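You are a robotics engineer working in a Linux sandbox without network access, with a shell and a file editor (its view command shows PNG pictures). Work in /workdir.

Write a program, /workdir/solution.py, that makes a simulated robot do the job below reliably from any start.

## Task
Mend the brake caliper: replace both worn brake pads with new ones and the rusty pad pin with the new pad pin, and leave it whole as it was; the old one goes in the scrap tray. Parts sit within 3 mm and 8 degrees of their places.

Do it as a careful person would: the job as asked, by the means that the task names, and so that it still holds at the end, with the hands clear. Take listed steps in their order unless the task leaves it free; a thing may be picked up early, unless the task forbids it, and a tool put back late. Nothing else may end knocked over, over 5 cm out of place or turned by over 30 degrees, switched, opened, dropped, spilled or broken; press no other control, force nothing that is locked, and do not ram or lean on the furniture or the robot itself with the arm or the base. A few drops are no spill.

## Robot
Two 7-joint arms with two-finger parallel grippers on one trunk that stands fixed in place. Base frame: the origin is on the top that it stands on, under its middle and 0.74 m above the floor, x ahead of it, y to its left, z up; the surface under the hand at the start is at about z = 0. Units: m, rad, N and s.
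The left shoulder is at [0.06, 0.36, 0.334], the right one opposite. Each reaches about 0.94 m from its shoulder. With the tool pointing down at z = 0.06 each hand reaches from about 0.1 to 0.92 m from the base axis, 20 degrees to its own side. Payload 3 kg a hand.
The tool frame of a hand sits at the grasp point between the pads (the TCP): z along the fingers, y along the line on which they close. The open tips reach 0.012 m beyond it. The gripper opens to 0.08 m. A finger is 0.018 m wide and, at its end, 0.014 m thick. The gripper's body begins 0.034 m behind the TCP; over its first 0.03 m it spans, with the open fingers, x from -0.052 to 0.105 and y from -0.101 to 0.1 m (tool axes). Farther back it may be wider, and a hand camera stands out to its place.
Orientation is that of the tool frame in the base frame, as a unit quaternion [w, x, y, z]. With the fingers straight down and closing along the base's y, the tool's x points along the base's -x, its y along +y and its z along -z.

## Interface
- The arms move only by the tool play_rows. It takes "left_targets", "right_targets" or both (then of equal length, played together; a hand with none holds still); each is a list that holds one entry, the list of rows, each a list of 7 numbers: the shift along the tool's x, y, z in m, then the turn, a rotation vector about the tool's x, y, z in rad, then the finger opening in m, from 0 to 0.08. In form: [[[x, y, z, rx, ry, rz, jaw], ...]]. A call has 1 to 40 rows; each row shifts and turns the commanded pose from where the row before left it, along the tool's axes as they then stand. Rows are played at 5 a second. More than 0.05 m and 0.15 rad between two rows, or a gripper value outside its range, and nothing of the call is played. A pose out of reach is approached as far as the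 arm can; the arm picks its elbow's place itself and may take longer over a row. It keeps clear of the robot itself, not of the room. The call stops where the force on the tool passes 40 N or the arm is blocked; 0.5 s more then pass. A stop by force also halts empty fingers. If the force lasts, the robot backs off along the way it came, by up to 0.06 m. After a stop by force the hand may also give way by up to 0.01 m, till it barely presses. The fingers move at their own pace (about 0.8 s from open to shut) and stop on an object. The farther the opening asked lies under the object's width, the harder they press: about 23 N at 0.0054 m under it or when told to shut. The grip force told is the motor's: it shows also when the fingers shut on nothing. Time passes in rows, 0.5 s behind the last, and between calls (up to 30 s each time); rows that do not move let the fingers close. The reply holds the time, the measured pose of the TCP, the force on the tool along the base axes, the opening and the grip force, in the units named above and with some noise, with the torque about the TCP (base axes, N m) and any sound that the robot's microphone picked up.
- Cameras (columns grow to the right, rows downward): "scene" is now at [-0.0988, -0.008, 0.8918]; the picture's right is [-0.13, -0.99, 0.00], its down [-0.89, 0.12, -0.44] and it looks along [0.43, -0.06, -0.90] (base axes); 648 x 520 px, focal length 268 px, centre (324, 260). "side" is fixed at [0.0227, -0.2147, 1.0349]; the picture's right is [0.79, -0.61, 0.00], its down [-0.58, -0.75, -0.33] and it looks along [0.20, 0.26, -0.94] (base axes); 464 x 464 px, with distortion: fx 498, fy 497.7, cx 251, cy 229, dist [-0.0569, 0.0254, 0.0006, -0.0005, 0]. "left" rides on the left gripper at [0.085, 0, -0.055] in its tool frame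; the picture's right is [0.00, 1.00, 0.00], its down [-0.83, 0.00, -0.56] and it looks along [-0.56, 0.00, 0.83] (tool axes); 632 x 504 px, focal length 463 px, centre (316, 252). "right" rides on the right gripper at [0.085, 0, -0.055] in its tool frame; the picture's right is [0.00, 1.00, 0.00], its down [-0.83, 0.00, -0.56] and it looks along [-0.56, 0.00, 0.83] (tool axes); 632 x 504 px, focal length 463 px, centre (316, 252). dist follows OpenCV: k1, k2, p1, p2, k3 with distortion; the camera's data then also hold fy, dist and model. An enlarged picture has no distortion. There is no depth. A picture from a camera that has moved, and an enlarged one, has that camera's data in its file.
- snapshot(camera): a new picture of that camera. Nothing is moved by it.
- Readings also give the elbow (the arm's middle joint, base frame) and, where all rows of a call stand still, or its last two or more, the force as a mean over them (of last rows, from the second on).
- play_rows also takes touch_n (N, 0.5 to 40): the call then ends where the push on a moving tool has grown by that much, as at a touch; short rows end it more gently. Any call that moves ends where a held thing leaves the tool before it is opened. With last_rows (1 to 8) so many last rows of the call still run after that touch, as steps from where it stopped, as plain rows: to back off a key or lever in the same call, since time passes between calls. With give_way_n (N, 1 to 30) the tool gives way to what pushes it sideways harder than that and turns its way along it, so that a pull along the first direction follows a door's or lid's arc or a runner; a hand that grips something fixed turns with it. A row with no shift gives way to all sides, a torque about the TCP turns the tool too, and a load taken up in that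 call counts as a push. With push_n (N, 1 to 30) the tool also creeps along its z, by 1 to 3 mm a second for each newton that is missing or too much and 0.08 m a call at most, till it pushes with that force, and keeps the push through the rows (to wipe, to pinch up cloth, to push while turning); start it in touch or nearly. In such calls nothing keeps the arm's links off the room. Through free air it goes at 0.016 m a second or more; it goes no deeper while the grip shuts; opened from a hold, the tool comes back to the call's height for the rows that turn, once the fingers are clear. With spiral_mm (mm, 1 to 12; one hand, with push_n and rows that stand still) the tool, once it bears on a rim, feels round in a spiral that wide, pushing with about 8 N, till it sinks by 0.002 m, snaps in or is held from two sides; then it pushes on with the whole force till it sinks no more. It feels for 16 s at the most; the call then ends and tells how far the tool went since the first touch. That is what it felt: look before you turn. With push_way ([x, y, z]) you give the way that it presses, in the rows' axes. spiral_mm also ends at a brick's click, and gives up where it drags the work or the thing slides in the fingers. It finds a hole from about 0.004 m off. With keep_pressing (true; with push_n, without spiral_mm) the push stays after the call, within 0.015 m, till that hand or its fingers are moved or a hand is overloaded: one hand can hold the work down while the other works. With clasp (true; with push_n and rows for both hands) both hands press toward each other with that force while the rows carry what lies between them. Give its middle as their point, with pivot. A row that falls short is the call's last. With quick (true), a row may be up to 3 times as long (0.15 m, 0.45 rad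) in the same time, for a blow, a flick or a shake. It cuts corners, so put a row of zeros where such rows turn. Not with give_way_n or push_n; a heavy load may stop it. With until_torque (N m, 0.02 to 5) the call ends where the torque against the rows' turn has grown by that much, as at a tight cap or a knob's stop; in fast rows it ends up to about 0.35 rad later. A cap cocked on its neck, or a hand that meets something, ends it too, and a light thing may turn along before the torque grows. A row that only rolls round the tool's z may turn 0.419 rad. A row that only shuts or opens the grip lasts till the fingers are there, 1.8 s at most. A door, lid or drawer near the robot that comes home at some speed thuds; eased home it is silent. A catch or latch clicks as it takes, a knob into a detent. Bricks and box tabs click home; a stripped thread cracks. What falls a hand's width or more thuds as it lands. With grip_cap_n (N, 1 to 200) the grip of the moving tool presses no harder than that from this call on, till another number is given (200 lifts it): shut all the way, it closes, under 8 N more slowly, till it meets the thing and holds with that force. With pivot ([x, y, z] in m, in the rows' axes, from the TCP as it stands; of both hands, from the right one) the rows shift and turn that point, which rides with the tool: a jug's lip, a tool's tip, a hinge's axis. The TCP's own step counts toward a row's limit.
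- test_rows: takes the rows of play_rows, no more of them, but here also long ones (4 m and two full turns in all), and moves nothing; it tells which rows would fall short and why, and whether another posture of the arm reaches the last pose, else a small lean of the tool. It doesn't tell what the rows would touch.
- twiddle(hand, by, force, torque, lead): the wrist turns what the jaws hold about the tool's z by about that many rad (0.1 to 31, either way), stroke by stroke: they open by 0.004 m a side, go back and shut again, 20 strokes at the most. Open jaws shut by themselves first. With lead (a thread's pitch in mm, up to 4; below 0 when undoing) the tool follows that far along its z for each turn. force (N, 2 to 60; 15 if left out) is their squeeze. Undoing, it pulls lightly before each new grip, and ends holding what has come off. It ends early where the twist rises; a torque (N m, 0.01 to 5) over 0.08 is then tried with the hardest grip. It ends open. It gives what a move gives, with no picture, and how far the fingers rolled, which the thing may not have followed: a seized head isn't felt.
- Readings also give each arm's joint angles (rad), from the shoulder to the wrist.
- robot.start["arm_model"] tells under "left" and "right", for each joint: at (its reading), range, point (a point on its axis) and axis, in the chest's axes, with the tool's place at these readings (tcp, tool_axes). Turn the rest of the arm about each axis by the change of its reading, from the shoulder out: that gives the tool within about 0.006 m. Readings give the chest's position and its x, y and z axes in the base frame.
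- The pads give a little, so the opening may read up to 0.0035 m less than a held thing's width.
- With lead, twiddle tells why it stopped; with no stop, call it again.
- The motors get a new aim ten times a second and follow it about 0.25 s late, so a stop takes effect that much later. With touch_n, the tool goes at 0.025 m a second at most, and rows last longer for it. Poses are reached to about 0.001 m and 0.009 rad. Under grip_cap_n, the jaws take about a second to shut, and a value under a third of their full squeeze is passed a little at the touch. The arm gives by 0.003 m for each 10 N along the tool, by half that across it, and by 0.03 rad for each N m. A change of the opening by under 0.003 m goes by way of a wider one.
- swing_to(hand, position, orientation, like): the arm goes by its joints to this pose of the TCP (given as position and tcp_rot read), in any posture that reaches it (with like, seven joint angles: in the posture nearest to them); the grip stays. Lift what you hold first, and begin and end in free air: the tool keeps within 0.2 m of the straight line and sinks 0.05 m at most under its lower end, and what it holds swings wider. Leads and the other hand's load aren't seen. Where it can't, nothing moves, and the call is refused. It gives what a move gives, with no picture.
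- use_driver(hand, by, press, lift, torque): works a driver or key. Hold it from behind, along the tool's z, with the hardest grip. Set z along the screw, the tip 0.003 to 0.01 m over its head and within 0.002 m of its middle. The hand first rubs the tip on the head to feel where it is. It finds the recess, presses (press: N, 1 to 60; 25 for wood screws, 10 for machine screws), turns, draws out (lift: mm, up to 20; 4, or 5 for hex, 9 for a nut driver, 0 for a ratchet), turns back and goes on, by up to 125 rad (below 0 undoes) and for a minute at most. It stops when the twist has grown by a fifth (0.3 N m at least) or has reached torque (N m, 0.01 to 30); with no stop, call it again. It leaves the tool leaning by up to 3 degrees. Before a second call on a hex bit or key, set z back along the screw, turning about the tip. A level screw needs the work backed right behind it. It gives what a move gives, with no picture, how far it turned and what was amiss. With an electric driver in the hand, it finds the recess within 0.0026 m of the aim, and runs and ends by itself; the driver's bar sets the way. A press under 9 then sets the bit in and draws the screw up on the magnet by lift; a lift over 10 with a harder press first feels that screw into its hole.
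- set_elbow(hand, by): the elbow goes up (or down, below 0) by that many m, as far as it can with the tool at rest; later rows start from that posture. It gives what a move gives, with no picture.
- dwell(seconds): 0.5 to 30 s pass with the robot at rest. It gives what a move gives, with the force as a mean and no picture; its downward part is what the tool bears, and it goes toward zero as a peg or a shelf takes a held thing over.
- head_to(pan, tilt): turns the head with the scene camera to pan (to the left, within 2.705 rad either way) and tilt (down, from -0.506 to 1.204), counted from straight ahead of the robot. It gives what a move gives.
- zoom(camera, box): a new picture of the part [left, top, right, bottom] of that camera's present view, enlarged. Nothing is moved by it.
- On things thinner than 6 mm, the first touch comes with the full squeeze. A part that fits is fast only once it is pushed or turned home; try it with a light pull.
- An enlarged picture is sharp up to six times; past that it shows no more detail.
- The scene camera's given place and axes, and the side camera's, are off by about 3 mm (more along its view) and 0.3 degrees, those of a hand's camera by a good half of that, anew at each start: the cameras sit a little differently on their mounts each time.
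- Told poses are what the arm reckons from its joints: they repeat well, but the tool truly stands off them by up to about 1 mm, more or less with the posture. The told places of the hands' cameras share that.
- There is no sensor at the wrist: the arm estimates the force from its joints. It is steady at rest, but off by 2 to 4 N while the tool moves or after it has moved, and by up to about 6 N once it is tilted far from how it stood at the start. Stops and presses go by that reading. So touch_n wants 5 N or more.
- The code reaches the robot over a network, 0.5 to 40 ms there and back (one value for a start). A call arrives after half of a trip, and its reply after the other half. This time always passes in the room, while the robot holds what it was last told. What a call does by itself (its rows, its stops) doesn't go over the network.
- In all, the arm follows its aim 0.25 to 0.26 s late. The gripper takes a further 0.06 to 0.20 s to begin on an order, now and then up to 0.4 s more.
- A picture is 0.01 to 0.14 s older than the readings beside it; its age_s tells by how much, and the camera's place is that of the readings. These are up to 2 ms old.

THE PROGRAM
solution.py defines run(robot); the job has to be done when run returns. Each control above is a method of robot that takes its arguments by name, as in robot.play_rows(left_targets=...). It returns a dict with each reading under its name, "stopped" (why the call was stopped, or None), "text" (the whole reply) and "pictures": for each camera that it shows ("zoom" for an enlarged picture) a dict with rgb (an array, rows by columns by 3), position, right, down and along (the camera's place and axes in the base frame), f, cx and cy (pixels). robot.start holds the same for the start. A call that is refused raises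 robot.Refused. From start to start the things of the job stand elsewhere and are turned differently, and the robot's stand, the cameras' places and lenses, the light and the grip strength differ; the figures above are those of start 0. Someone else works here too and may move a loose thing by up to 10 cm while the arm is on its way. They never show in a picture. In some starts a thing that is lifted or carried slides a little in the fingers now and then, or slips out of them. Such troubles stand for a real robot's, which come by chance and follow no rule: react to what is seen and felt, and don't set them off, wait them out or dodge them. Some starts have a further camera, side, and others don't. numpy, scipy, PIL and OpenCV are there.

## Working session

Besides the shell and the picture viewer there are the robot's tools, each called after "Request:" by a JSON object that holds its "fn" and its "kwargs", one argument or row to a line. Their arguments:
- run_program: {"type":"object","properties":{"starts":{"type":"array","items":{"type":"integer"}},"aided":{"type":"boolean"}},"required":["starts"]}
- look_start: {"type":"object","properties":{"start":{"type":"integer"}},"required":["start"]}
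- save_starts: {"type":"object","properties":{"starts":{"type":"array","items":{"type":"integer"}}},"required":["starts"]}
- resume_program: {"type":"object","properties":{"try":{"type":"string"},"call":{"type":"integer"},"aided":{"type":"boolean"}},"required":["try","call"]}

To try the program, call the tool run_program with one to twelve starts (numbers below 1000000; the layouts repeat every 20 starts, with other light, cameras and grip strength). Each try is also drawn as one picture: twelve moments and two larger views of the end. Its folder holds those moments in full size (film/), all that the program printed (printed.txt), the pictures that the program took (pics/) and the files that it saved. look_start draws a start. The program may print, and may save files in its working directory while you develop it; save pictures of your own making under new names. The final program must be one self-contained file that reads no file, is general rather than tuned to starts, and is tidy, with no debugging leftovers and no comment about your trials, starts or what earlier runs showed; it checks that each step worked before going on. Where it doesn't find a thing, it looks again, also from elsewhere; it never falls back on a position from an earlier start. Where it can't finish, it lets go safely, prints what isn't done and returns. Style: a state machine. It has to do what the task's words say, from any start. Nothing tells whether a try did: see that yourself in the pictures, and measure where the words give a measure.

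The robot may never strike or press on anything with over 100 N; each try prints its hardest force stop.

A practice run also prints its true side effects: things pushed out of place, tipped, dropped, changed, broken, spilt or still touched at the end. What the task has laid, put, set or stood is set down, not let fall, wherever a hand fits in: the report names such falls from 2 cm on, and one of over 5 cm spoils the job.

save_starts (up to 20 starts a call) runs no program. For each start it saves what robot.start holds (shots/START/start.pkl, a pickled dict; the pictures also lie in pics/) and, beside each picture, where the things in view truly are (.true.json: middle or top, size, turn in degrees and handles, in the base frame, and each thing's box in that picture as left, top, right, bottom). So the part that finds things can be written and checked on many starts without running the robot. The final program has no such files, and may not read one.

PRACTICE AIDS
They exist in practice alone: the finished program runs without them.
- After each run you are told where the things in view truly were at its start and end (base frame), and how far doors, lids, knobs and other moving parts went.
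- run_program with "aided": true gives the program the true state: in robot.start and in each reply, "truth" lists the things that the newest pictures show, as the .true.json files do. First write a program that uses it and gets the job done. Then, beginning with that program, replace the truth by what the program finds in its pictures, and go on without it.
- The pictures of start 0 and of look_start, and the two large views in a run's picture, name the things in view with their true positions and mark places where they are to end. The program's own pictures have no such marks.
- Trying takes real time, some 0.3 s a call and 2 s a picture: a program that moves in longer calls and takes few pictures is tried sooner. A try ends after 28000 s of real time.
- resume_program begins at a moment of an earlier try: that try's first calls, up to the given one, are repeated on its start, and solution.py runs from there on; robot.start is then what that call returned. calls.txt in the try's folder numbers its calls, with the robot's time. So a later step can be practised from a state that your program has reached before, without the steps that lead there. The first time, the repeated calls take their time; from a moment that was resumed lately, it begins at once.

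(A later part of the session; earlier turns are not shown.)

```bash
cd /workdir && cat src/10_geometry.py src/20_models.py
```

```text
"""Mend the brake caliper: scrap the rusty pin and both worn pads, then fit the new ones.

Things are found by laying their edge models over pictures of the hand cameras. The same models
tell which grip and which arm have room. The job itself is the state machine Job at the end.
Lengths are in mm and angles in degrees (joint angles in rad); a pose is a 4 x 4 matrix.
"""
import contextlib
import heapq
import itertools
from dataclasses import dataclass
from enum import Enum, auto

import cv2
import numpy as np
from numpy.linalg import inv, norm
from scipy.spatial.transform import Rotation


# ---------------------------------------------------------------------------------------- poses

def shift(x=0.0, y=0.0, z=0.0):
    pose = np.eye(4)
    pose[:3, 3] = x, y, z
    return pose


def turn(x=0.0, y=0.0, z=0.0):
    """The turn by the rotation vector (x, y, z)."""
    pose = np.eye(4)
    pose[:3, :3] = cv2.Rodrigues(np.radians([x, y, z]))[0]
    return pose


def about(point, rotation):
    """The turn, made about a point."""
    return shift(*point) @ rotation @ shift(*np.negative(point))


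def nudge(six):
    return shift(*six[:3]) @ turn(*six[3:])


def place(pose, points):
    """The points of a frame as they lie when it has this pose (or each of these poses)."""
    return np.asarray(points, float) @ np.swapaxes(pose[..., :3, :3], -1, -2) + pose[..., None, :3, 3]


def rolled_upright(pose):
    """The pose, rolled about its x until its z points up as far as it can."""
    return pose @ turn(x=np.degrees(np.arctan2(-pose[2, 1], pose[2, 2])))


def squared(held):
    """The pose of a pin in the tool frame, rolled until its z points back at the hand as far as it can."""
    return DOWN @ rolled_upright(DOWN @ held)


def heading(pose):
    return np.degrees(np.arctan2(pose[1, 0], pose[0, 0]))


def rotation_between(a, b):
    """The rotation vector, in a's axes, that turns a as b is turned."""
    return Rotation.from_matrix(a[:3, :3].T @ b[:3, :3]).as_rotvec(degrees=True)


def distance(a, b):
    return norm(a[:3, 3] - b[:3, 3])


def blend(a, b, share):
    return shift(*(b[:3, 3] - a[:3, 3]) * share) @ a @ turn(*rotation_between(a, b) * share)


def distinct(poses, apart, count):
    """The first few of the poses, without those that nearly repeat an earlier one."""
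    kept = []
    for pose in poses:
        if all(distance(pose, other) > apart or norm(rotation_between(pose, other)) > 20 for other in kept):
            kept.append(pose)
            if len(kept) == count:
                break
    return kept


def waypoints(start, poses, pace, most_turn):
    """Poses in small steps from a start on through the given ones."""
    stations = [start]
    for goal in poses:
        start = stations[-1]
        count = int(np.ceil(max(distance(start, goal) / pace, norm(rotation_between(start, goal)) / most_turn) - 0.001))
        stations += [blend(start, goal, (step + 1) / count) for step in range(count)]
    return stations


def tipped(a, b):
    """The rotation vector of the shortest turn from one direction to another."""
    return unit(np.cross(a, b)) * np.degrees(np.arccos(np.clip(unit(a) @ unit(b), -1, 1)))


def slant(tool):
    """How far the fingers of a tool pose point away from straight down."""
    return np.degrees(np.arccos(np.clip(-tool[..., 2, 2], -1, 1)))


def unit(vectors):
    return vectors / np.maximum(norm(vectors, axis=-1, keepdims=True), 1e-12)


def wrapped(angle):
    return (angle + 180) % 360 - 180


UP = np.array([0.0, 0.0, 1.0])
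DOWN = turn(x=180)


# --------------------------------------------------------------------------------------- shapes

class Solid:
    """A convex body through rings of corners. A hollow solid shows its edges but is no body;
    a rough one is a body, but its edges are not looked for."""

    def __init__(self, rings, rough=False, hollow=False):
        self.rough, self.hollow = rough, hollow
        self.rings = rings = np.array(rings, float)
        count = rings.shape[1]
        following = np.roll(rings, -1, axis=1)
        walls = unit(np.cross(following[1:] - rings[:-1], following[:-1] - rings[1:]))
        lids = np.repeat(unit(np.cross(rings, following).sum(1))[:, None], count, axis=1)
        normals = np.concatenate([lids[:1], walls, lids[-1:]])
        anchors = np.concatenate([rings[:1], rings])
        normals *= np.sign(((anchors - rings.mean((0, 1))) * normals).sum(-1, keepdims=True))
        planes = np.concatenate([normals, -(normals * anchors).sum(-1, keepdims=True)], axis=-1)
        self.planes = planes.reshape(-1, 4)[count - 1:1 - count]
        # An edge is its two ends and the normals of the two faces that meet there.
        around = np.stack([rings, following, normals[:-1], normals[1:]], 2)
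        along = np.stack([rings[:-1], rings[1:], normals[1:-1], np.roll(normals[1:-1], 1, 1)], 2)
        self.edges = np.concatenate([around, along]).reshape(-1, 4, 3)


def prism(outline, x0, x1, **kind):
    return Solid([[(x, y, z) for y, z in outline] for x in (x0, x1)], **kind)


def block(x0, x1, y0, y1, z0, z1, **kind):
    return prism([(y0, z0), (y1, z0), (y1, z1), (y0, z1)], x0, x1, **kind)


def circle(radius, count):
    angles = np.arange(count) * 2 * np.pi / count
    return radius * np.c_[np.cos(angles), np.sin(angles)]


def shaft(profile, z=0.0, count=24, **kind):
    """A round body along x; the profile lists (x, radius)."""
    return Solid([[(x, a, z + b) for a, b in circle(r, count)] for x, r in profile], **kind)


def column(foot, top, radius, taper=0.0):
    ends = ((*foot, radius), (*top, radius - taper))
    return Solid([[(x + a, y + b, z) for a, b in circle(r, 12)] for x, y, z, r in ends], rough=True)


def shell(half_x, half_y, radius, z0, z1):
    """A hollow box with round upright edges."""
    arcs = circle(radius, 32)[1::2]
    outline = arcs + np.sign(arcs) * ((half_x, half_y) - arcs.max(0))
    return Solid([[(x, y, z) for x, y in outline] for z in (z0, z1)], hollow=True)


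def mirrored(half):
    return list(half) + [(-a, b) for a, b in reversed(half)]


def points_along(edges, step):
    """Points about a step apart on the edges, and the number of the edge of each."""
    lengths = norm(edges[:, 1] - edges[:, 0], axis=1)
    ends = np.cumsum(lengths)
    stations = np.arange(step / 2, lengths.sum(), step)
    index = np.searchsorted(ends, stations)
    share = ((ends[index] - stations) / lengths[index])[:, None]
    return edges[index, 0] * share + edges[index, 1] * (1 - share), index


class Model:
    """The shape of a thing: a union of solids."""

    def __init__(self, *solids):
        self.bodies = [solid for solid in solids if not solid.hollow]
        self.planes = np.concatenate([body.planes for body in self.bodies])
        self.firsts = np.cumsum([0] + [len(body.planes) for body in self.bodies[:-1]])
        self.corners = np.concatenate([body.rings.reshape(-1, 3) for body in self.bodies])
        shown = [solid for solid in solids if not solid.rough] or solids
        self.edges = np.concatenate([solid.edges for solid in shown])
        self.owners = np.concatenate([
            np.full(len(solid.edges), -1 if solid.hollow else self.bodies.index(solid)) for solid in shown])
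        self.skin, _ = points_along(self.edges, 5)
        self.cores = [body.rings.mean((0, 1)) for body in self.bodies]
        self.middle = (self.edges[:, 0].min(0) + self.edges[:, 0].max(0)) / 2
        self.radius = norm(self.edges[:, 0] - self.middle, axis=1).max()

    def covers(self, points, eye, swell):
        """For each point and each body, swollen so much: is it in the way to the eye?"""
        height = points @ self.planes[:, :3].T + self.planes[:, 3] - swell
        climb = unit(eye - points) @ self.planes[:, :3].T
        crossing = -height / np.where(np.abs(climb) < 1e-9, 1e-9, climb)
        enters = np.maximum.reduceat(np.where(climb <= -1e-9, crossing, 0), self.firsts, axis=1)
        leaves = np.minimum.reduceat(np.where(climb > -1e-9, crossing, np.inf), self.firsts, axis=1)
        return (leaves > enters) & (enters < norm(eye - points, axis=1, keepdims=True))

    def outline(self, eye, step):
        """Points on the edges that show from the eye, and the edges' directions there."""
        sight = eye - self.edges[:, 0]
        facing = (sight[:, None] * self.edges[:, 2:]).sum(-1) > 0
        sharp = (self.edges[:, 2] * self.edges[:, 3]).sum(-1) < 0.85
        showing = (facing[:, 0] != facing[:, 1]) | (sharp & facing[:, 0])
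        points, index = points_along(self.edges[showing], step)
        edges, owners = self.edges[showing][index], self.owners[showing][index, None]
        covered = self.covers(points, eye, np.where(owners < 0, -0.05, 0.1))
        free = ~(covered & (owners != np.arange(len(self.bodies)))).any(1)
        return points[free], unit(edges[free, 1] - edges[free, 0])

    def gaps(self, points, limit):
        """About how far each point is from the shape, up to the limit; below zero inside."""
        gaps = np.full(len(points), float(limit))
        near = np.flatnonzero(within(points, self.corners, limit))
        for body in self.bodies:
            index = near[within(points[near], body.rings.reshape(-1, 3), limit)]
            heights = points[index] @ body.planes[:, :3].T + body.planes[:, 3]
            gaps[index] = np.minimum(gaps[index], heights.max(1))
        return gaps

    def resting(self, pose, level):
        """The pose, raised or lowered until the shape just touches that level."""
        return shift(z=level - place(pose, self.corners)[:, 2].min()) @ pose


def within(points, corners, margin):
    return ((points > corners.min(0) - margin) & (points < corners.max(0) + margin)).all(1)


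def skin(x0, x1, y0, y1, z0, z1, step):
    """Points all over the faces of a box."""
    low, high = np.array([x0, y0, z0]), np.array([x1, y1, z1])
    axes = [np.linspace(a, b, int(np.ceil((b - a) / step)) + 1) for a, b in zip(low, high)]
    points = np.array(list(itertools.product(*axes)))
    return points[((points == low) | (points == high)).any(1)]


# ------------------------------------------------------------------------ the things of the job

SIDES = (1, -1)

# A pad: the origin is in its hole, z runs up the tab, and the lining lies toward -x.
PAD_FOOT = 45.5
PAD_HINGE = (0.0, 0.0, 8.0)     # where the fingers hold the tab by its edges
TAB_WIDTH = 22.0
PAD_WIDTH = 60.0
PAD = Model(
    prism(mirrored([(7, 18), (11, 14), (11, -12)]), -2, 2),
    prism(mirrored([(22, -10.8), (30, -17.8), (30, -42.5), (27, -PAD_FOOT)]), -2, 2),
    *(block(-6.9, -2.15, s * 0.7, s * 25.9, -44.8, -19.1) for s in SIDES),
    prism(circle(3.5, 16) - (0, 0.5), -2, 2, hollow=True))

# A pin: the origin is under its head, which lies toward +x.
PIN_LENGTH = 47.3
HEAD_WIDTH = 12.0
PIN_SLOPE = 4.5                 # as it lies on level ground
PIN = Model(
    shaft([(0, 5.55), (1, 6.03), (15.2, 6.03), (16.15, 5.1)]),
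    shaft([(-PIN_LENGTH, 1.05), (3.5 - PIN_LENGTH, 2.55), (0, 2.55)]),
    shaft([(-5.9, 2.8), (-3.4, 2.8)]))

# The caliper: the origin is on the pin's axis over the disc, and the pin's head lies toward +x.
BORE_HEIGHT = 181.4
CALIPER = Model(
    *(solid for s in SIDES for solid in (
        prism(mirrored([(38.1, -11.6), (46, -19), (46, -38), (33.6, -52.3)]), s * 12.3, s * 29.7),
        prism(mirrored([(4, 7), (8, 3), (8, -13)]), s * 13.4, s * 22),
        block(-12.3, 12.3, s * 30.9, s * 43.8, -24, -12.1),
        shaft([(s * 28, 17), (s * 36, 17), (s * 39, 14)], z=-32))),
    shaft([(-2, 77.4), (2, 77.4)], z=-94.7, count=48, rough=True),
    shaft([(2, 14), (12, 10)], z=-94.7, count=8, rough=True),
    column((-21, 28, -12), (-21, 28, -2), 4.2),
    column((-21, 28, -2), (-21, 28, 7), 3),
    block(-29, -10, -18, 18, -174, -51, rough=True),
    block(-55, 55, -60, 60, -BORE_HEIGHT, 8 - BORE_HEIGHT, rough=True),
    *(column((44 * a, 49 * b, -174), (44 * a, 49 * b, -170), 5) for a in SIDES for b in SIDES))
PAD_SEATS = (shift(x=9.5), turn(z=180) @ shift(x=9.5))
PIN_SEAT = shift(x=22)

# The wooden holder of the new parts, the tray, the leaflet and the wire rack have their origins on the table.
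HOLDER = Model(
    block(-49.9, 49.9, -64.9, 64.9, 0, 11.6),
    *(block(x + s * 5, x + s * 9.9, -5, 55, 11, 23.8) for x in (-25, 25) for s in SIDES),
    *(block(x - 2, x + 2, -47, -29, 11, 24) for x in (-22, 8)),
    *(block(x - 2, x + 2, s * 3.3 - 38, s * 9 - 38, 24, 26.9) for x in (-22, 8) for s in SIDES),
    block(20, 24, -47, -29, 11, 20.4))
PAD_SLOTS = (shift(-22.5, 25, 12 + PAD_FOOT), shift(27.5, 25, 12 + PAD_FOOT))
PIN_CRADLE = shift(17.2, -38, 26.5)

TRAY_FLOOR, TRAY_RIM = 4.0, 30.0
TRAY = Model(
    block(-63, 63, -78, 78, 0, TRAY_FLOOR, rough=True),
    *(block(s * 66, s * 67.2, -78, 78, 0, TRAY_RIM - 1, rough=True) for s in SIDES),
    *(block(-63, 63, s * 81, s * 82.2, 0, TRAY_RIM - 1, rough=True) for s in SIDES),
    shell(70, 85, 11, 3, TRAY_RIM),
    shell(67.5, 82.5, 8.5, TRAY_RIM - 0.1, TRAY_RIM))

LEAFLET = Model(
    prism([(0, 2), (150, 262), (153, 260), (3, 0)], -210, 210),
    prism([(6, 0), (145, 240), (193, 0)], -190, 190, rough=True))

RACK_FOOT = Model(block(-204, 10, -12.5, 12.5, 0, 4))
RACK = Model(
    *RACK_FOOT.bodies,
    block(-6, 6, -6, 6, 4, 350),
    block(-8, 8, 7, 400, 0, 350, rough=True),
    block(-8, 8, -8, 400, 351, 410, rough=True),
    block(-135, 0, 50, 400, 310, 350, rough=True))

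# The robot's post, the feet of its arms and the far end of its work space, in the base frame.
TRUNK = Model(
    block(680, 900, -900, 900, 0, 900, rough=True),
    column((0, 0, 0), (0, 0, 95), 50),
    block(-105, 68, -29, 29, 85, 112, rough=True),
    column((0, 0, 110), (-120, 0, 850), 19),
    *(column((42, s * 360, 0), (60, s * 360, 140), 92, taper=32) for s in SIDES))

# A parked arm, with the origin under its shoulder.
PARKED_ARM = Model(
    prism(mirrored([(60, 520), (132, 380), (132, 290), (58, 140)]), -58, 58),
    column((0, 0, 334), (70, 0, 600), 66),
    block(0, 540, -120, 120, 560, 1050))

# A hand, in its tool frame.
FINGER_TIP, FINGER_HALF_WIDTH = 11.7, 8.75
FINGER_OUTLINE = mirrored([*circle(4.3, 16)[4::-1] + (FINGER_HALF_WIDTH - 4.3, FINGER_TIP - 4.3),
                           (FINGER_HALF_WIDTH, FINGER_TIP - 17.5)])
CAMERA_MOUNT = shift(85, 0, -55) @ turn(y=-34.25) @ turn(z=90)
HAND_SKIN = np.concatenate([
    skin(-22, 22, -102, 102, -108, -34, 11),
    skin(-32, 32, -45, 45, -108, -45, 13),
    skin(-52, -29, -17, 17, -86, -42, 12),
    skin(70, 108, -17, 17, -85, -46, 12),
    skin(30, 70, -6, 6, -100, -72, 14),
    skin(-45, 45, -45, 45, -165, -108, 18),
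    skin(-35, 35, -98, 98, -160, -112, 18)])
ARM_RADIUS = 55.0
HAND_BONES = [(0, 0, -195), (0, 0, -245)]


def fingers(gap):
    """The model of a hand's two fingers at an opening."""
    def layer(s, y0, y1):
        return Solid([[(x, s * (gap / 2 + y), z) for x, z in FINGER_OUTLINE] for y in (y0, y1)])

    def stem(s):
        outline = [(8.3, -6), (15, -6), (25, -23), (25, -35), (17, -35), (17, -22)]
        return prism([(s * (gap / 2 + y), z) for y, z in outline[:5]], -9.5, 9.5, rough=True)

    return Model(*(solid for s in SIDES for solid in (layer(s, 0.25, 9.8), layer(s, 9.95, 14.7), stem(s))))


def finger_skin(gap):
    """Points on the two fingers, the same number at any opening."""
    one = np.concatenate([
        skin(-FINGER_HALF_WIDTH, FINGER_HALF_WIDTH, 0, 14.7, FINGER_TIP - 17.5, FINGER_TIP, 5),
        [(x, y, z) for x in (-9.5, 0, 9.5) for y, z in ((18, -11), (21.5, -17), (25, -23), (25, -30))]])
    return np.concatenate([(one + (0, gap / 2, 0)) * (1, s, 1) for s in SIDES])


@dataclass(eq=False)
class Thing:
    name: str
    model: Model
    pose: np.ndarray = None     # where it was last seen

    @property
    def middle(self):
        return place(self.pose, [self.model.middle])[0]

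    def covers(self, points, eye):
        """Which of the points it hides from the eye."""
        back = inv(self.pose)
        return self.model.covers(place(back, points), place(back, [eye])[0], 0).any(1)

    def gaps(self, points, limit):
        return self.model.gaps(place(inv(self.pose), points), limit)


@dataclass(eq=False)
class Part(Thing):
    source: Thing = None        # what it sits in at first,
    berth: np.ndarray = None    # and its pose in that
    seats: tuple = ()           # the poses in the caliper where it may end; none for scrap
    setbacks: int = 0


@dataclass(eq=False)
class Grip:
    pose: np.ndarray            # of the tool, in the part's frame
    width: float
    cost: float
    proper: bool = False        # the part can be fitted from this grip
    square: "Grip" = None       # for a skewed grip: the one into which the fingers may turn the part


SKEWS = (0, -18, 18, -36, 36, -54, 54, -68, 68)


def pad_grips():
    """By the edges of the tab; for a pad that lies awkwardly also by other edges or by its faces."""
    for flip in (turn(), turn(z=180)):
        tabs = [(shift(z=3.8 + depth) @ turn(y=pitch) @ shift(-2, 0, -depth), (5.2 - depth) / 2)
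                for pitch in range(-150, 151, 15) for depth in (5.2, 3.7, 2.5)]
        # Only a corner of each finger gets at the tab of a pad that lies flat.
        tabs += [(shift(-side * depth, 0, 9) @ turn(y=side * pitch) @ shift(side * FINGER_HALF_WIDTH), 2.5 - depth / 4)
                 for side in SIDES for pitch in (45, 52, 60, 75, 90) for depth in (5.8, 1.5)]
        for tip, cost in tabs:
            pose = tip @ flip @ DOWN @ shift(z=-FINGER_TIP)
            hidden = place(inv(pose), [PAD.middle])[0, 0] < -12
            yield Grip(pose, TAB_WIDTH, cost + 2 * hidden, True)
        reach = flip @ DOWN @ shift(z=4 - FINGER_TIP)
        for angle in range(-180, 180, 15):
            for x in (0, -3):
                yield Grip(shift(x, 0, -30) @ turn(y=angle) @ reach, PAD_WIDTH, 4 - x / 2)
            for x, y, z, width in ((-2, 0, -13.7, 63.5), (-2, -21, -28.2, 34.7), (-2, 21, -28.2, 34.7),
                                   (-6, -15, -30.7, 23.3), (-6, 15, -30.7, 23.3)):
                yield Grip(shift(x, y, z) @ turn(x=90) @ turn(y=angle) @ reach @ shift(z=-0.8), width, 5)
            for y, z in ((-20, -30), (20, -30), (0, -36)):
                yield Grip(shift(-2.5, y, z) @ turn(x=angle) @ turn(z=90) @ reach, 9, 5)
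            yield Grip(shift(z=12) @ turn(x=angle) @ turn(z=90) @ reach, 4, 4, abs(angle) <= 30)


def pin_grips():
    """Across the head, with the shank before the camera; else turned round, across the shank or end to end."""
    spots = ((11.2, HEAD_WIDTH, 4.2, 0), (12.5, HEAD_WIDTH, 2.5, 2), (-12, 5, 3, 4), (-35, 5, 2, 5))
    for flip, roll in itertools.product((180, 0), range(-45, 46, 15)):
        for pitch, (x, width, depth, cost) in itertools.product(range(-90, 91, 15), spots):
            pose = shift(x) @ turn(x=roll) @ turn(y=pitch) @ turn(z=flip) @ DOWN @ shift(z=depth - FINGER_TIP)
            yield Grip(pose, width, cost + (flip == 0), x > 0 and flip == 180)
        for pitch in (0, PIN_SLOPE):
            pose = shift(-15.6) @ turn(y=pitch) @ turn(x=roll) @ turn(z=flip + 90) @ DOWN @ shift(z=4 - FINGER_TIP)
            yield Grip(pose, 63.4, 4)


def skewed(grip, part):
    """The grip with the hand turned about the upright or set off to one side, so that the fingers rake the part in."""
    tip = place(grip.pose, [(0, 0, FINGER_TIP - 4)])[0]
    for angle in SKEWS:
        pose = about(tip, turn(*part.pose[2, :3] * angle)) @ grip.pose
        x, y, z = place(inv(pose), part.model.skin).T
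        width = max(grip.width, 2 * np.abs(y[(np.abs(x) < 10) & (z < FINGER_TIP + 1)]).max(initial=0))
        level = abs((part.pose @ pose)[2, 1]) < 0.05
        for aside in (0, 15, -15, 30, -30) if level else (0,):
            if (angle or aside) and width + 2 * abs(aside) < 75:
                cost = grip.cost + 2 + abs(angle) / 12 + abs(aside) / 8
                yield Grip(pose @ shift(y=aside), width + 2 * abs(aside), cost, square=grip)


GRIPS = {PAD: list(pad_grips()), PIN: list(pin_grips())}
```

```bash
cd /workdir && cat src/40_arm.py
```

```text
# --------------------------------------------------------------------------------------- moving

class Trouble(Exception):
    """A step did not go as planned."""


class Slipped(Trouble):
    """The part has left the fingers."""


class Blocked(Trouble):
    """The arm or the part has run into something."""


class OutOfReach(Trouble):
    """A move ended at the limit of the arm."""


class NoRoom(Trouble):
    """No arm has the room or the reach for a step."""


TRAVEL_HEIGHT = 300.0
FAST, STEADY, GENTLE, SLOW, CREEPING = 45.0, 20.0, 5.0, 2.5, 1.0    # mm in a row
ROW_TURN = 8.0
ROWS_IN_A_CALL = 40
MOST_LAG = 8.0          # of the tool behind its goal at the end of a move
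FULL_GRIP = 200.0       # N
READY_ANGLES = np.array([0.0, -0.3, 0.0, 1.45, 0.0, 1.99, 0.0])
PARKED_ANGLES = np.array([-1.92, 0.25, 0.0, 0.55, 0.0, 2.34, 0.0])
NO_STEP = (0.0, 0.0, 0.0)


def backed(tool, length=np.inf, sidestep=NO_STEP):
    """The tool pose, taken back by a length: first along the sidestep, then up to the travel height."""
    aside = min(length, norm(sidestep))
    tool = shift(*unit(sidestep) * aside) @ tool
    return shift(z=np.clip(TRAVEL_HEIGHT - tool[2, 3], 0, length - aside)) @ tool


class Linkage:
    """The joints and links of an arm, to foresee how it will stand."""

    def __init__(self, model, chest, outward):
        self.zero, self.limits, self.outward = np.array(model["at"]), np.transpose(model["range"]), outward
        self.points, self.axes = 1000 * np.add(model["point"], chest), unit(np.array(model["axis"]))
        self.tool = shift(*1000 * np.add(model["tcp"], chest))
        self.tool[:3, :3] = np.transpose(model["tool_axes"])
        self.twists = np.zeros((7, 4, 4))
        self.twists[:, :3, :3] = np.cross(np.eye(3), self.axes[:, None])
        self.twists[:, :3, 3] = np.cross(self.points, self.axes)

    def stance(self, angles):
        """At these joint angles: the pose of the tool, and the points and axes of the joints."""
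        change = (angles - self.zero)[:, None, None]
        joints = np.eye(4) + np.sin(change) * self.twists + (1 - np.cos(change)) * self.twists @ self.twists
        links = np.array(list(itertools.accumulate(joints, np.matmul)))
        axes = (links[:, :3, :3] @ self.axes[..., None])[..., 0]
        return links[-1] @ self.tool, place(links, self.points[:, None])[:, 0], axes

    def step(self, angles, goal):
        """The nearest joint angles that bring the tool to a goal close by; None if there are none."""
        free = np.ones(7)
        for _ in range(6):
            tool, points, axes = self.stance(angles)
            miss = np.append(goal[:3, 3] - tool[:3, 3], 300 * cv2.Rodrigues(goal[:3, :3] @ tool[:3, :3].T)[0])
            if norm(miss) < 2:
                return angles
            slopes = np.hstack([np.cross(axes, tool[:3, 3] - points), 300 * axes]).T * free
            wanted = angles + slopes.T @ np.linalg.solve(slopes @ slopes.T + 100 * np.eye(6), miss)
            angles = np.clip(wanted, *self.limits)
            free *= angles == wanted
        return None

    def follow(self, angles, poses):
        """The joint angles, step by step, on the way through the poses; None if one is out of reach."""
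        history = []
        for station in waypoints(poses[0], poses[1:], 60, 20):
            angles = self.step(angles, station)
            if angles is None:
                return None
            history.append(angles)
        return np.array(history)

    def bones(self, angles):
        """The middles of balls, as thick as the arm, that cover it from the upper arm to the hand."""
        tool, points, axes = self.stance(angles)
        elbow, wrist = points[3], points[4]
        back = unit(axes[4] * (axes[4] @ (elbow - wrist)))
        inward = unit(np.cross(tool[:3, 2], tool[:3, 3] - wrist)) * self.outward
        forearm = ((0, 0), (0, 80), (60, 65), (120, 60), (180, 45), (230, 0), (300, 0))
        return [points[2], elbow + 60 * axes[3], elbow - 60 * axes[3],
                *(wrist + a * back + b * inward for a, b in forearm), *place(tool, HAND_BONES)]


class Arm:
    """One arm, its hand and its camera."""
    UPPER_ARM, FOREARM, WRIST_OFFSET, HAND_LENGTH = 327.0, 393.0, 88.0, 210.0

    def __init__(self, robot, side):
        self.robot, self.side, self.readings = robot, side, robot.start
        self.outward = 1 if side == "left" else -1
        self.shoulder = np.array([60.0, 360.0 * self.outward, 334.0])
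        self.linkage = Linkage(robot.start["arm_model"][side], robot.start["chest position"], self.outward)
        self.ready = self.linkage.stance(READY_ANGLES)[0]
        self.neighbour = Thing("the other arm", PARKED_ARM, shift(*self.shoulder[:2] * (1, -1))
                               @ turn(z=np.degrees(PARKED_ANGLES[0]) * self.outward))
        self.parked = False
        self.mount, self.white = CAMERA_MOUNT, 1.0
        self.aim = self.tool        # rows are counted from the pose that was last asked for
        self.exit = None            # where it has to pass before it may rise
        self.opening = min(self.gap, 80.0)
        self.load = None            # the part in the fingers, with its pose in the tool frame

    @property
    def tool(self):
        pose = shift(*np.multiply(self.readings[self.side + "_position"], 1000))
        pose[:3, :3] = Rotation.from_quat(np.roll(self.readings[self.side + "_tcp_rot"], -1)).as_matrix()
        return pose

    @property
    def gap(self):
        return 1000 * self.readings[self.side + "_finger_gap"]

    @property
    def angles(self):
        return np.array(self.readings[self.side + "_joint angles"])

    def posture(self, tool):
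        """For a tool pose, with the elbow up: the way from shoulder to wrist, and the last joint's angle."""
        along = tool[:3, 2]
        elbow = self.shoulder
        for _ in range(3):
            toward = elbow - tool[:3, 3]
            aside = unit(toward - (toward @ along) * along)
            wrist = tool[:3, 3] - self.HAND_LENGTH * along + self.WRIST_OFFSET * aside
            span, line = norm(wrist - self.shoulder), unit(wrist - self.shoulder)
            ahead = (span ** 2 + self.UPPER_ARM ** 2 - self.FOREARM ** 2) / (2 * span)
            rise = np.sqrt(max(self.UPPER_ARM ** 2 - ahead ** 2, 0))
            elbow = self.shoulder + ahead * line + rise * unit(UP - line[2] * line)
        roll = np.degrees(np.arctan2(aside @ tool[:3, 1], aside @ tool[:3, 0])) + 45 * self.outward
        return wrist - self.shoulder, wrapped(roll)

    def route(self, start, goal, height):
        """Poses that lead up to at least that height, round the shoulder and on to the goal."""
        first, last = (np.log(complex(*(pose[:2, 3] - self.shoulder[:2]))) for pose in (start, goal))
        spin = np.degrees((last - first).imag) + self.posture(goal)[1] - self.posture(start)[1]
        poses = []
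        for share, level in zip(np.linspace(0, 1, 7), np.linspace(start[2, 3], goal[2, 3], 7)):
            spot = np.exp(first + (last - first) * share)
            poses.append(turn(z=spin * share) @ blend(start, turn(z=-spin) @ goal, share))
            ceiling = np.interp(abs(spot), (580, 760), (560, TRAVEL_HEIGHT))
            poses[-1][:3, 3] = *self.shoulder[:2] + (spot.real, spot.imag), max(level, min(height, ceiling))
        return poses + [goal]

    def rows(self, stations):
        return [[*((inv(a) @ b)[:3, 3] / 1000).tolist(), *np.radians(rotation_between(a, b)).tolist(),
                 self.opening / 1000] for a, b in zip(stations, stations[1:] or stations)]

    def reaches(self, poses):
        for coarseness in (1, 1.5, 2, 3, 8):
            rows = self.rows(waypoints(self.aim, poses, 50 * coarseness, 20 * coarseness))
            if len(rows) <= ROWS_IN_A_CALL:
                break
        try:
            reply = self.robot.test_rows(**{self.side + "_targets": [rows]})
        except self.robot.Refused:
            return False
        return "fall short" not in reply["text"]

    def play(self, stations, **options):
        """Plays the rows from station to station. Tells why they were stopped, if they were."""
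        rows = self.rows(stations)
        for first in range(0, len(rows), ROWS_IN_A_CALL):
            self.readings = self.robot.play_rows(
                **{self.side + "_targets": [rows[first:first + ROWS_IN_A_CALL]]}, **options)
            stopped, self.aim = self.readings["stopped"] or "", self.tool
            if self.load and (self.gap < 1 or "left the tool" in stopped):
                self.load = None
                raise Slipped("it slipped out of the fingers")
            if stopped:
                return stopped
            goal = stations[:first + ROWS_IN_A_CALL + 1][-1]
            if "out of reach" in self.readings["text"] or distance(self.tool, goal) > MOST_LAG:
                raise OutOfReach(f"the {self.side} arm came to its limit")
        self.aim = stations[-1]
        return ""

    def move(self, *poses, pace=STEADY, **options):
        """Goes through the poses, and back if it is blocked. Tells whether a touch that was asked for ended it."""
        stations = waypoints(self.aim, poses, pace, ROW_TURN)
        stopped = self.play(stations, **options)
        reached = np.argmin([distance(station, self.aim) + norm(rotation_between(station, self.aim))
                             for station in stations])
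        if "left the tool" in stopped:
            return self.move(*stations[reached:], pace=pace, **options)
        if stopped and "as much as was asked" not in stopped:
            self.play(waypoints(self.aim, stations[:reached][::-1], pace, ROW_TURN))
            raise Blocked(f"the {self.side} arm was stopped: {stopped}")
        return bool(stopped)

    def feel(self, *poses, pace=SLOW, force=12.0):
        """Goes slowly, and only until something is touched. Tells whether that happened."""
        return self.move(*poses, pace=pace, touch_n=force)

    def ease_down(self, pose):
        """Feels its way down to a pose, slowest at the end. Tells whether something was touched."""
        return self.feel(shift(z=4) @ pose) or self.feel(pose, pace=CREEPING)

    def withdraw(self):
        """Rises to the travel height; where the arm comes to a limit, by small steps aside."""
        if self.exit is not None and self.exit[2, 3] > self.aim[2, 3] + 1:
            self.move(self.exit, pace=GENTLE)
        self.exit = None
        for _ in range(6):
            try:
                if self.aim[2, 3] < TRAVEL_HEIGHT - 5:
                    self.move(backed(self.aim))
                return
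            except OutOfReach:
                span, _ = self.posture(self.aim)
                self.feel(shift(*unit(span * (1, 1, 0)) * np.copysign(15, 450 - norm(span))) @ self.aim)
        raise Trouble(f"the {self.side} hand cannot rise")

    def swing(self, angles):
        """Goes up to the ready pose, and from there by the joints to these angles."""
        if not self.parked:
            self.withdraw()
            with contextlib.suppress(OutOfReach):
                self.move(*self.route(self.aim, self.ready, 480), pace=FAST)
        pose = self.linkage.stance(angles)[0]
        self.readings = self.robot.swing_to(
            hand=self.side, like=angles.tolist(), position=(pose[:3, 3] / 1000).tolist(),
            orientation=np.roll(Rotation.from_matrix(pose[:3, :3]).as_quat(), 1).tolist())
        self.aim, self.parked = self.tool, angles is PARKED_ANGLES

    def park(self):
        if not self.parked:
            self.swing(PARKED_ANGLES)

    def outsets(self):
        """Where a move may begin, as tool pose, joint angles and cost: here or, if empty, in the ready posture."""
        here, ready = (self.aim, self.angles, 0.0), (self.ready, READY_ANGLES, 1.0)
        return [ready] if self.parked else [here] if self.load else [here, ready]

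    def open(self, opening):
        self.opening, self.load = opening, None
        self.move(grip_cap_n=FULL_GRIP)

    def squeeze(self, force=FULL_GRIP):
        self.opening = 0.0
        self.move(grip_cap_n=force)

    def settle(self):
        """Comes to rest in free air, and counts further rows from where the tool then is."""
        self.move()
        self.aim = self.tool

    def picture(self, middle=None, radius=None, past_load=True):
        """A picture of the whole view, or an enlarged one of a ball in it."""
        pose = self.tool @ self.mount
        foreground = [Thing("the fingers", fingers(self.gap), self.tool)]
        if self.load and past_load:
            foreground.append(Thing(self.load.name, self.load.model, self.tool @ self.load.pose))
        lens = self.robot.start["pictures"][self.side]
        size = np.array(lens["rgb"].shape[1::-1])
        if middle is not None:
            seen = place(inv(pose), [middle])[0]
            scale = lens["f"] / max(seen[2], 1.0)
            half = size * max(radius * scale / size.min(), 0.1)
            if half[0] < size[0] / 2:
                centre = np.clip(seen[:2] * scale + (lens["cx"], lens["cy"]), half, size - half)
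                box = np.round([*centre - half, *centre + half]).tolist()
                shot = self.robot.zoom(camera=self.side, box=box)["pictures"]["zoom"]
                return Picture(shot, pose, foreground, self.white)
        return Picture(self.robot.snapshot(camera=self.side)["pictures"][self.side], pose, foreground, self.white)

    def calibrate(self):
        """Finds from the sight of the fingers where the camera sits on the hand, and how it shows white."""
        for opening in (60.0, 75.0, 40.0):
            self.open(opening)
            self.settle()
            picture = self.picture()
            picture.foreground = ()
            sighting = fit(fingers(self.gap), self.tool, picture, (7, 5, 7, 0.1, 0.1, 0.1))
            if sighting.match > 0.35:
                self.mount = inv(sighting.pose) @ self.tool @ self.mount
                shells = [(FINGER_HALF_WIDTH, s * (self.gap / 2 + 12.3), z) for s in SIDES for z in (-2, 2, 5)]
                self.white = self.white * np.median(picture.colours(place(sighting.pose, shells)), axis=0)
                return
        raise Trouble(f"the {self.side} camera does not show its fingers")
```

```bash
cd /workdir && cat src/50_bench.py; cat dev/x_drag.py; cat dev/rake.py
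```

```text
# ------------------------------------------------------------------------------------ the bench

LEAST_MATCH = {CALIPER: 0.3, HOLDER: 0.38, TRAY: 0.42, LEAFLET: 0.5, RACK: 0.42, PAD: 0.33, PIN: 0.33}
SURE_MATCH = {PAD: 0.42, PIN: 0.47}     # for a part that might be anywhere
LEAST_OWN_MATCH = 0.27
RUST_HUE = 0.8                          # green over red is less than this on rust, more on new metal
HEADINGS = {LEAFLET: range(-140, -39, 5), RACK: range(-40, 41, 5)}      # these two face the robot
STANDING_DOUBT = (5, 5, 2, 0.15, 0.15, 3)
SEATED_DOUBT = (3, 3, 2, 3, 5, 3)
LOOSE_DOUBT = (8, 8, 8, 10, 10, 10)
GUESS_DOUBT = (3, 3, 3, 12, 12, 12)
HELD_DOUBTS = {PAD: ((2, 1, 2, 1, 5, 2), (5, 1.5, 5, 3, 14, 4), (10, 3, 10, 6, 28, 8)),
               PIN: ((2, 1, 2, 0.1, 0.3, 1), (5, 1, 4, 0.1, 10, 3), (10, 2, 8, 0.1, 25, 5))}


def attitudes(model, flat):
    """The ways in which a fallen part may be turned: lying flat, or else leaning on something."""
    if model is PIN:
        leans = [turn(y=angle) for angle in ((-PIN_SLOPE,) if flat else (-55, -30, 30, 55))]
    else:
        tilts = [(0, 0)] if flat else [*circle(30, 6), *circle(60, 8), *circle(85, 4)]
        leans = [turn(*tilt) @ turn(y=90 * side) for tilt in tilts for side in SIDES]
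    return [turn(z=yaw) @ lean for lean in leans for yaw in range(0, 360, 6 if flat else 12)]


def levelled(model, pose, pivot):
    """The pose, turned about a point into the nearest one in which a part lies flat."""
    axis = pose[:3, 0]
    aim = UP * axis[2] if model is PAD else unit(axis * (1, 1, 0)) + UP * np.radians(PIN_SLOPE)
    return about(pivot, turn(*tipped(axis, aim))) @ pose


class Bench:
    """The things of the job, and where they were last seen."""

    def __init__(self):
        self.caliper = caliper = Thing("the caliper", CALIPER)
        self.holder = holder = Thing("the holder of the new parts", HOLDER)
        self.tray = Thing("the scrap tray", TRAY)
        self.obstacles = [Thing("the leaflet", LEAFLET), Thing("the wire rack", RACK)]
        self.fixtures = [caliper, holder, self.tray]
        self.parts = [      # in the order of the work
            Part("the rusty pin", PIN, None, caliper, PIN_SEAT),
            Part("the first worn pad", PAD, None, caliper, PAD_SEATS[0]),
            Part("the second worn pad", PAD, None, caliper, PAD_SEATS[1]),
            Part("the first new pad", PAD, None, holder, PAD_SLOTS[1], PAD_SEATS),
            Part("the second new pad", PAD, None, holder, PAD_SLOTS[0], PAD_SEATS),
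            Part("the new pin", PIN, None, holder, PIN_CRADLE, (PIN_SEAT,))]
        self.things = [Thing("the robot", TRUNK, np.eye(4)), *self.obstacles, *self.fixtures, *self.parts]

    def others(self, *apart):
        return [thing for thing in self.things if thing.pose is not None and thing not in apart]

    def bearer(self, part):
        """The fixture in or over which the part is."""
        for fixture in self.fixtures:
            if part.pose is not None and fixture.pose is not None:
                middle = place(inv(fixture.pose), [part.middle])
                if within(middle[:, :2], fixture.model.corners[:, :2], 0)[0]:
                    return fixture
        return None

    def riders(self, thing):
        return [part for part in self.parts if self.bearer(part) is thing]

    def depth_in_bore(self, pin_pose):
        """How far the tip of a pin is inside the caliper's bore; zero for a pin elsewhere."""
        head, tip = place(inv(self.caliper.pose @ PIN_SEAT) @ pin_pose, [(0, 0, 0), (-PIN_LENGTH, 0, 0)])
        return max(2 - tip[0], 0) if norm(tip[1:]) < 5 and head[0] > max(-4, tip[0] + 40) else 0.0

    def sits_in(self, part, seat):
        offset = inv(self.caliper.pose @ seat) @ part.pose
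        play = (1.5, 4, 6) if part.model is PIN else (4, 4, 4.5)
        return offset[0, 0] > 0.98 and (np.abs(offset[:3, 3]) < play).all()

    def hangs_on_pin(self, part):
        pinned = any(other.model is PIN and self.sits_in(other, PIN_SEAT) for other in self.others(part))
        return pinned and part.model is PAD and distance(part.pose, self.caliper.pose) < 15

    def free_seats(self, pad):
        return [seat for seat in pad.seats
                if not any(other.model is PAD and self.sits_in(other, seat) for other in self.others(pad))]

    def is_done(self, part):
        if part.pose is None:
            return False
        if part.seats:
            return any(self.sits_in(part, seat) for seat in part.seats) or self.hangs_on_pin(part)
        return self.bearer(part) is self.tray and part.middle[2] < TRAY_RIM - 2

    def note(self, thing, pose):
        """Takes a new pose for the thing; what rides on it goes along."""
        if thing in self.fixtures:
            pose = shift(*pose[:3, 3]) @ turn(z=heading(pose))
        if thing.pose is not None:
            if thing in (self.caliper, self.tray) and norm(rotation_between(thing.pose, pose)) > 90:
                pose = pose @ turn(z=180)
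            for part in self.riders(thing):
                part.pose = pose @ inv(thing.pose) @ part.pose
        thing.pose = rolled_upright(pose) if thing.model is PIN else pose

    def sighting(self, thing, pose, picture, doubt):
        return fit(thing.model, pose, picture, doubt, self.others(thing))

    def confirm(self, thing, picture, doubt):
        """Looks for the thing near its noted pose, and notes it anew if it is there."""
        sighting = self.sighting(thing, thing.pose, picture, doubt)
        if sighting.weight < LEAST_MATCH[thing.model] or sighting.in_view < 0.3:
            return False
        self.note(thing, self.at_rest(thing, sighting.pose, picture) if thing in self.parts else sighting.pose)
        return True

    def hunt_fixture(self, thing, arm, spot, radius):
        """Looks for a standing thing within a radius of a spot, and notes it if it is there."""
        model, sought = thing.model, RACK_FOOT if thing.model is RACK else thing.model
        standing = model.resting(np.eye(4), 0)
        middle = np.array([*spot[:2], place(standing, [sought.middle])[0, 2]])
        cell = sought.radius / 45
        picture = arm.picture(middle, radius + model.radius)
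        ways = [standing @ turn(z=angle) for angle in HEADINGS.get(model, range(0, 360, 5))]
        guesses = EdgeMap(picture, middle, radius + model.radius, cell).likely_poses(sought, ways, max(8, radius // 14))
        hiders = self.others(thing, *self.riders(thing))
        best = max((fit(model, guess, picture, (3 * cell, 3 * cell, 1, 0.3, 0.3, 4), hiders) for guess in guesses),
                   key=lambda sighting: sighting.merit, default=None)
        if best is None:
            return False
        if picture.focal < 2 * norm(picture.pose[:3, 3] - middle):
            picture = arm.picture(place(best.pose, [model.middle])[0], 1.2 * model.radius)
            best = fit(model, best.pose, picture, STANDING_DOUBT, hiders)
        if best.weight < LEAST_MATCH[model] or best.in_view < 0.5:
            return False
        self.note(thing, best.pose)
        return True

    def nests(self, part):
        """The poses in which the caliper or the holder would hold the part."""
        if part.model is PIN:
            return [self.holder.pose @ PIN_CRADLE, *(self.caliper.pose @ PIN_SEAT @ shift(x) for x in range(0, 45, 4))]
        return [fixture.pose @ berth @ way for way in (np.eye(4), shift(-5) @ turn(z=180))
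                for fixture, berths in ((self.caliper, PAD_SEATS), (self.holder, PAD_SLOTS)) for berth in berths]

    def is_nested(self, part, pose):
        return any(distance(pose, nest) < 7 and pose[:3, 0] @ nest[:3, 0] > 0.97 for nest in self.nests(part))

    def settled(self, part, pose, picture, play):
        """The pose, slid a little along the line of sight until the part rests on something; None if it cannot."""
        way = unit(picture.pose[:3, 3] - place(pose, [part.model.middle])[0])
        poses = np.array([shift(*way * length) @ pose for length in sorted(np.arange(-play, play, 0.5), key=abs)])
        gaps = self.room(place(poses, part.model.skin), 3, part)
        possible = (np.abs(gaps) < 2.5) & (self.room(place(poses, part.model.cores), 3, part) > 0)
        misfits = np.where(possible, np.abs(gaps) + 0.05 * np.arange(len(poses)), np.inf)
        return poses[misfits.argmin()] if possible.any() else None

    def at_rest(self, part, pose, picture):
        """The pose in which a part was seen, with the distance and the tilt of a loose one set right."""
        if self.is_nested(part, pose):
            return pose
        flat = levelled(part.model, pose, place(pose, [part.model.middle])[0])
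        guesses = [flat, pose] if norm(rotation_between(pose, flat)) < 8 else [pose]
        resting = (self.settled(part, guess, picture, 5) for guess in guesses)
        return next((each for each in resting if each is not None), pose)

    def could_be(self, part, sighting, picture, least, play):
        """Whether a sighting is of no other part, has edges of its own, and is in a pose in which it can lie."""
        model, pose = part.model, sighting.pose
        twins = [other.pose for other in self.others(part) if other.model is model]
        here, *others = (picture.pixels(place(each, model.cores[:2])) for each in (pose, *twins))
        return (sighting.in_view > 0.3
                and all(norm(here - there, axis=1).max() > 7 * picture.scale(model, pose) for there in others)
                and own_match(model, pose, picture, self.others(part)) > least
                and self.settled(part, pose, picture, play) is not None)

    def colour_fits(self, part, pose, picture):
        """Whether the tab or head is rusty just if the part is scrap. Its top is judged: the rest mirrors the bench."""
        body = part.model.bodies[0]
        top = body.planes[np.argmax(body.planes[:, :3] @ (pose[2, :3] + unit((inv(pose) @ picture.pose)[:3, 3])))]
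        corners = body.rings[np.abs(body.rings @ top[:3] + top[3]) < 0.01]
        marks = place(pose, (corners + 2 * corners.mean(0)) / 3)
        hues = [green / red for red, green, _ in picture.colours(marks[picture.shows(marks, self.others(part))])]
        return not hues or (np.median(hues) > RUST_HUE) == bool(part.seats)

    def examine(self, part, arm, pose):
        """The sighting of a part near a pose, in an enlarged picture; None if it is not there."""
        picture = arm.picture(place(pose, [part.model.middle])[0], part.model.radius + 12)
        poses = [pose] if part.model is PIN else [pose, pose @ turn(z=180)]
        sightings = [self.sighting(part, each, picture, doubt)
                     for each in poses for doubt in (GUESS_DOUBT, LOOSE_DOUBT)]
        for sighting in best_first(sightings):
            needed = LEAST_MATCH if self.is_nested(part, sighting.pose) else SURE_MATCH
            if (sighting.weight > needed[part.model] and self.colour_fits(part, sighting.pose, picture)
                    and self.could_be(part, sighting, picture, LEAST_OWN_MATCH, 8)):
                sighting.pose = self.at_rest(part, sighting.pose, picture)
                return sighting
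        return None

    def suspects(self, part, picture, middle, radius, known, flat):
        """Poses in a region of a picture that are worth a closer look."""
        model = part.model
        nests = [nest for nest in self.nests(part) if flat and not known and norm(nest[:3, 3] - middle) < radius]
        lying = [model.resting(attitude, middle[2]) for attitude in attitudes(model, flat)]
        wedged = [shift(z=15) @ nest @ about(model.middle, turn(x=angle))
                  for nest in nests[:2] for angle in range(0, 360, 6) if model is PAD]
        edges = EdgeMap(picture, middle + 6 * UP, radius, 0.9, known)
        guesses = nests + edges.likely_poses(model, lying, 14) + edges.likely_poses(model, wedged, 10)
        sightings = best_first(self.sighting(part, guess, picture, GUESS_DOUBT) for guess in guesses)
        likely = (each.pose for each in sightings if self.could_be(part, each, picture, LEAST_OWN_MATCH / 2, 20))
        return distinct(likely, 4, radius // 30)

    def hunt_part(self, part, arm, spot):
        """Sightings of a part on the table around a spot, on the holder or on the caliper, the best first."""
        found = []
        regions = ((spot + 8 * UP, 230, self.others()), (self.holder.middle, 110, ()),
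                   (self.caliper.pose[:3, 3], 90, ()))
        for flat, (middle, radius, known) in itertools.product((True, False), regions):
            poses = self.suspects(part, arm.picture(middle, radius), middle, radius, known, flat)
            found += filter(None, (self.examine(part, arm, pose) for pose in poses))
            if any(each.weight > SURE_MATCH[part.model] + 0.12 for each in found):
                break
        return best_first(found)

    def obscurity(self, model, pose, eye):
        """How badly a part in that pose would show from the eye: hidden, far off or, if a pad, edge on."""
        corners, sight = place(pose, model.corners), place(pose, [model.middle])[0] - eye
        hidden = np.any([thing.covers(corners, eye) for thing in self.others()], axis=0).mean()
        edge_on = max(1 - 3 * abs(unit(sight) @ pose[:3, 0]), 0) if model is PAD else 0
        return hidden + norm(sight) / 500 + edge_on

    def room(self, points, limit, *apart):
        """For each set of points: its least gap to the table and the things, up to the limit."""
        flat = np.reshape(points, (-1, 3))
        gaps = np.min([flat[:, 2], *(thing.gaps(flat, limit) for thing in self.others(*apart))], axis=0)
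        return gaps.reshape(np.shape(points)[:-1]).min(-1)

    def bare_spots(self, overview):
        """Spots on the table where the overview shows nothing but the mat, and where no thing has come since."""
        grid = np.array([(x, y, 0.0) for x in range(180, 451, 30) for y in range(-330, 331, 30)])

        def tints(points):
            colours = overview.colours(points)
            return colours / colours.sum(-1, keepdims=True)

        mat = np.median(tints(grid[overview.shows(grid)]), axis=0)
        patch = np.array([(x, y, 0.0) for radius in (12, 28, 44) for x, y in circle(radius, 16)])
        return [spot for spot in grid
                if overview.shows(spot + patch).all() and norm(tints(spot + patch) - mat, axis=1).max() < 0.04
                and self.room(spot + 1.3 * patch + 8 * UP, 8) > 7]
def _prepare(job,robot):
    for t,p in zip(job.bench.things,_BENCH): t.pose=None if p is None else np.array(p)
    for a in job.arms: a.parked=abs(a.tool[1,3])>600
    job.arm=[a for a in job.arms if not a.parked][0]
    def run():
        job.arm.swing(READY_ANGLES); job.arm.calibrate(); arm=job.arm; job.arms=[arm]
        part=job.part=job.bench.things[_K]
        pin=part.model is PIN
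        for mark,way,roll,pitch,opening,force in (
            ((8,0,0) if pin else (0,0,10),(-1,0,0) if pin else (0,0,1),3,0,80,6),
            ((-38,0,0) if pin else (0,20,-38),(1,0.3,0) if pin else (0,0,-1),22,-20,80,6),
            ((-38,0,0) if pin else (0,20,-38),(-.5,1,0) if pin else (0,1,0),12,-20,80,10),
            ((8,0,0) if pin else (0,0,-30),(1,-1,0) if pin else (0,-1,0),22,-40,12,10)):
            m=place(part.pose,[mark])[0]; w=unit((part.pose[:3,:3]@way)*(1,1,0))*50
            plans=[]
            for yaw,sg in itertools.product(range(0,360,15),SIDES):
                tool=turn(z=yaw)@DOWN@turn(y=pitch)@turn(x=roll*sg)
                pts=place(tool,finger_skin(opening)); tip=place(tool,[(0,opening/2+(7 if roll<5 else 12),FINGER_TIP)])[0]
                tip=pts[pts[:,2]<pts[:,2].min()+1.5].mean(0)
                tool=shift(*(m-tip)[:2],13-pts[:,2].min())@tool
                plans.append(Plan(arm,[tool,shift(*w)@tool],opening-12,0.))
            old=part.pose; part.pose=None; plan=job.best_plan(plans); part.pose=old; arm.opening=plan.opening; job.go_in(plan,10)
            t=arm.play(waypoints(arm.aim,[shift(z=-12)@plan.tools[0]],CREEPING,8),touch_n=6)[-130:-60]; z0=arm.tool[2,3]-plan.tools[0][2,3]+13
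            arm.move(shift(*w)@arm.aim,pace=SLOW,push_n=force); z1=arm.tool[2,3]-plan.tools[0][2,3]+13
            txt=[l for l in arm.readings['text'].split('\n') if not l.startswith(('t:','left','right_','chest','head','right j'))]
            arm.aim=arm.tool; arm.withdraw()
            old=part.pose; job.miss(part); job.look_from(np.append(m[:2],480),m*(1,1,0)); ok=job.find_part(part,m*(1,1,0))
            print(t,round(z0,1),round(z1,1),'asked',w,'moved',ok and place(part.pose,[mark])[0]-m,txt)
    job.run=run
exec(open('/workdir/dev/mc.py').read())
kind=sys.argv[1]; rng=np.random.default_rng(0)
for s,pose,c,_ in pickle.load(open(f'/workdir/dev/map_{kind}.pkl','rb')):
    if c<np.inf: continue
    B=b=bench_of(s,5 if kind=='pin' else 4); part=b.parts[5 if kind=='pin' else 4]; part.pose=pose; txt=[]; t=time.time()
    for k in range(5):
        c,p=best(b,picks(b,part,True))
        txt.append(str(place(inv(b.caliper.pose),[part.middle])[0,:2].round().astype(int)))
        if p: txt.append('OK '+desc(c,p)); break
        plans=rakings(arms,b,part); pose=part.pose; part.pose=None
        c,p=best(b,plans); part.pose=pose
        if not p: txt.append(f'NO RAKE {len(plans)}'); break
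        tips=place(np.array(p.tools),[(0,sg*(p.width/2+13),FINGER_TIP-3) for sg in SIDES]); e=tips[:,tips[0,:,2].argmin()]*(1,1,0)
        q=raked(part,np.linspace(e[0],e[1],30))
        for level in (0,8,11.6):
            r=part.model.resting(q,level+.05)
            if b.room(place(r,part.model.skin),3,part)>-.2: q=r; break
        part.pose=q
    if k or not p: print(s,*txt,f'{time.time()-t:.0f}s',flush=True)
```

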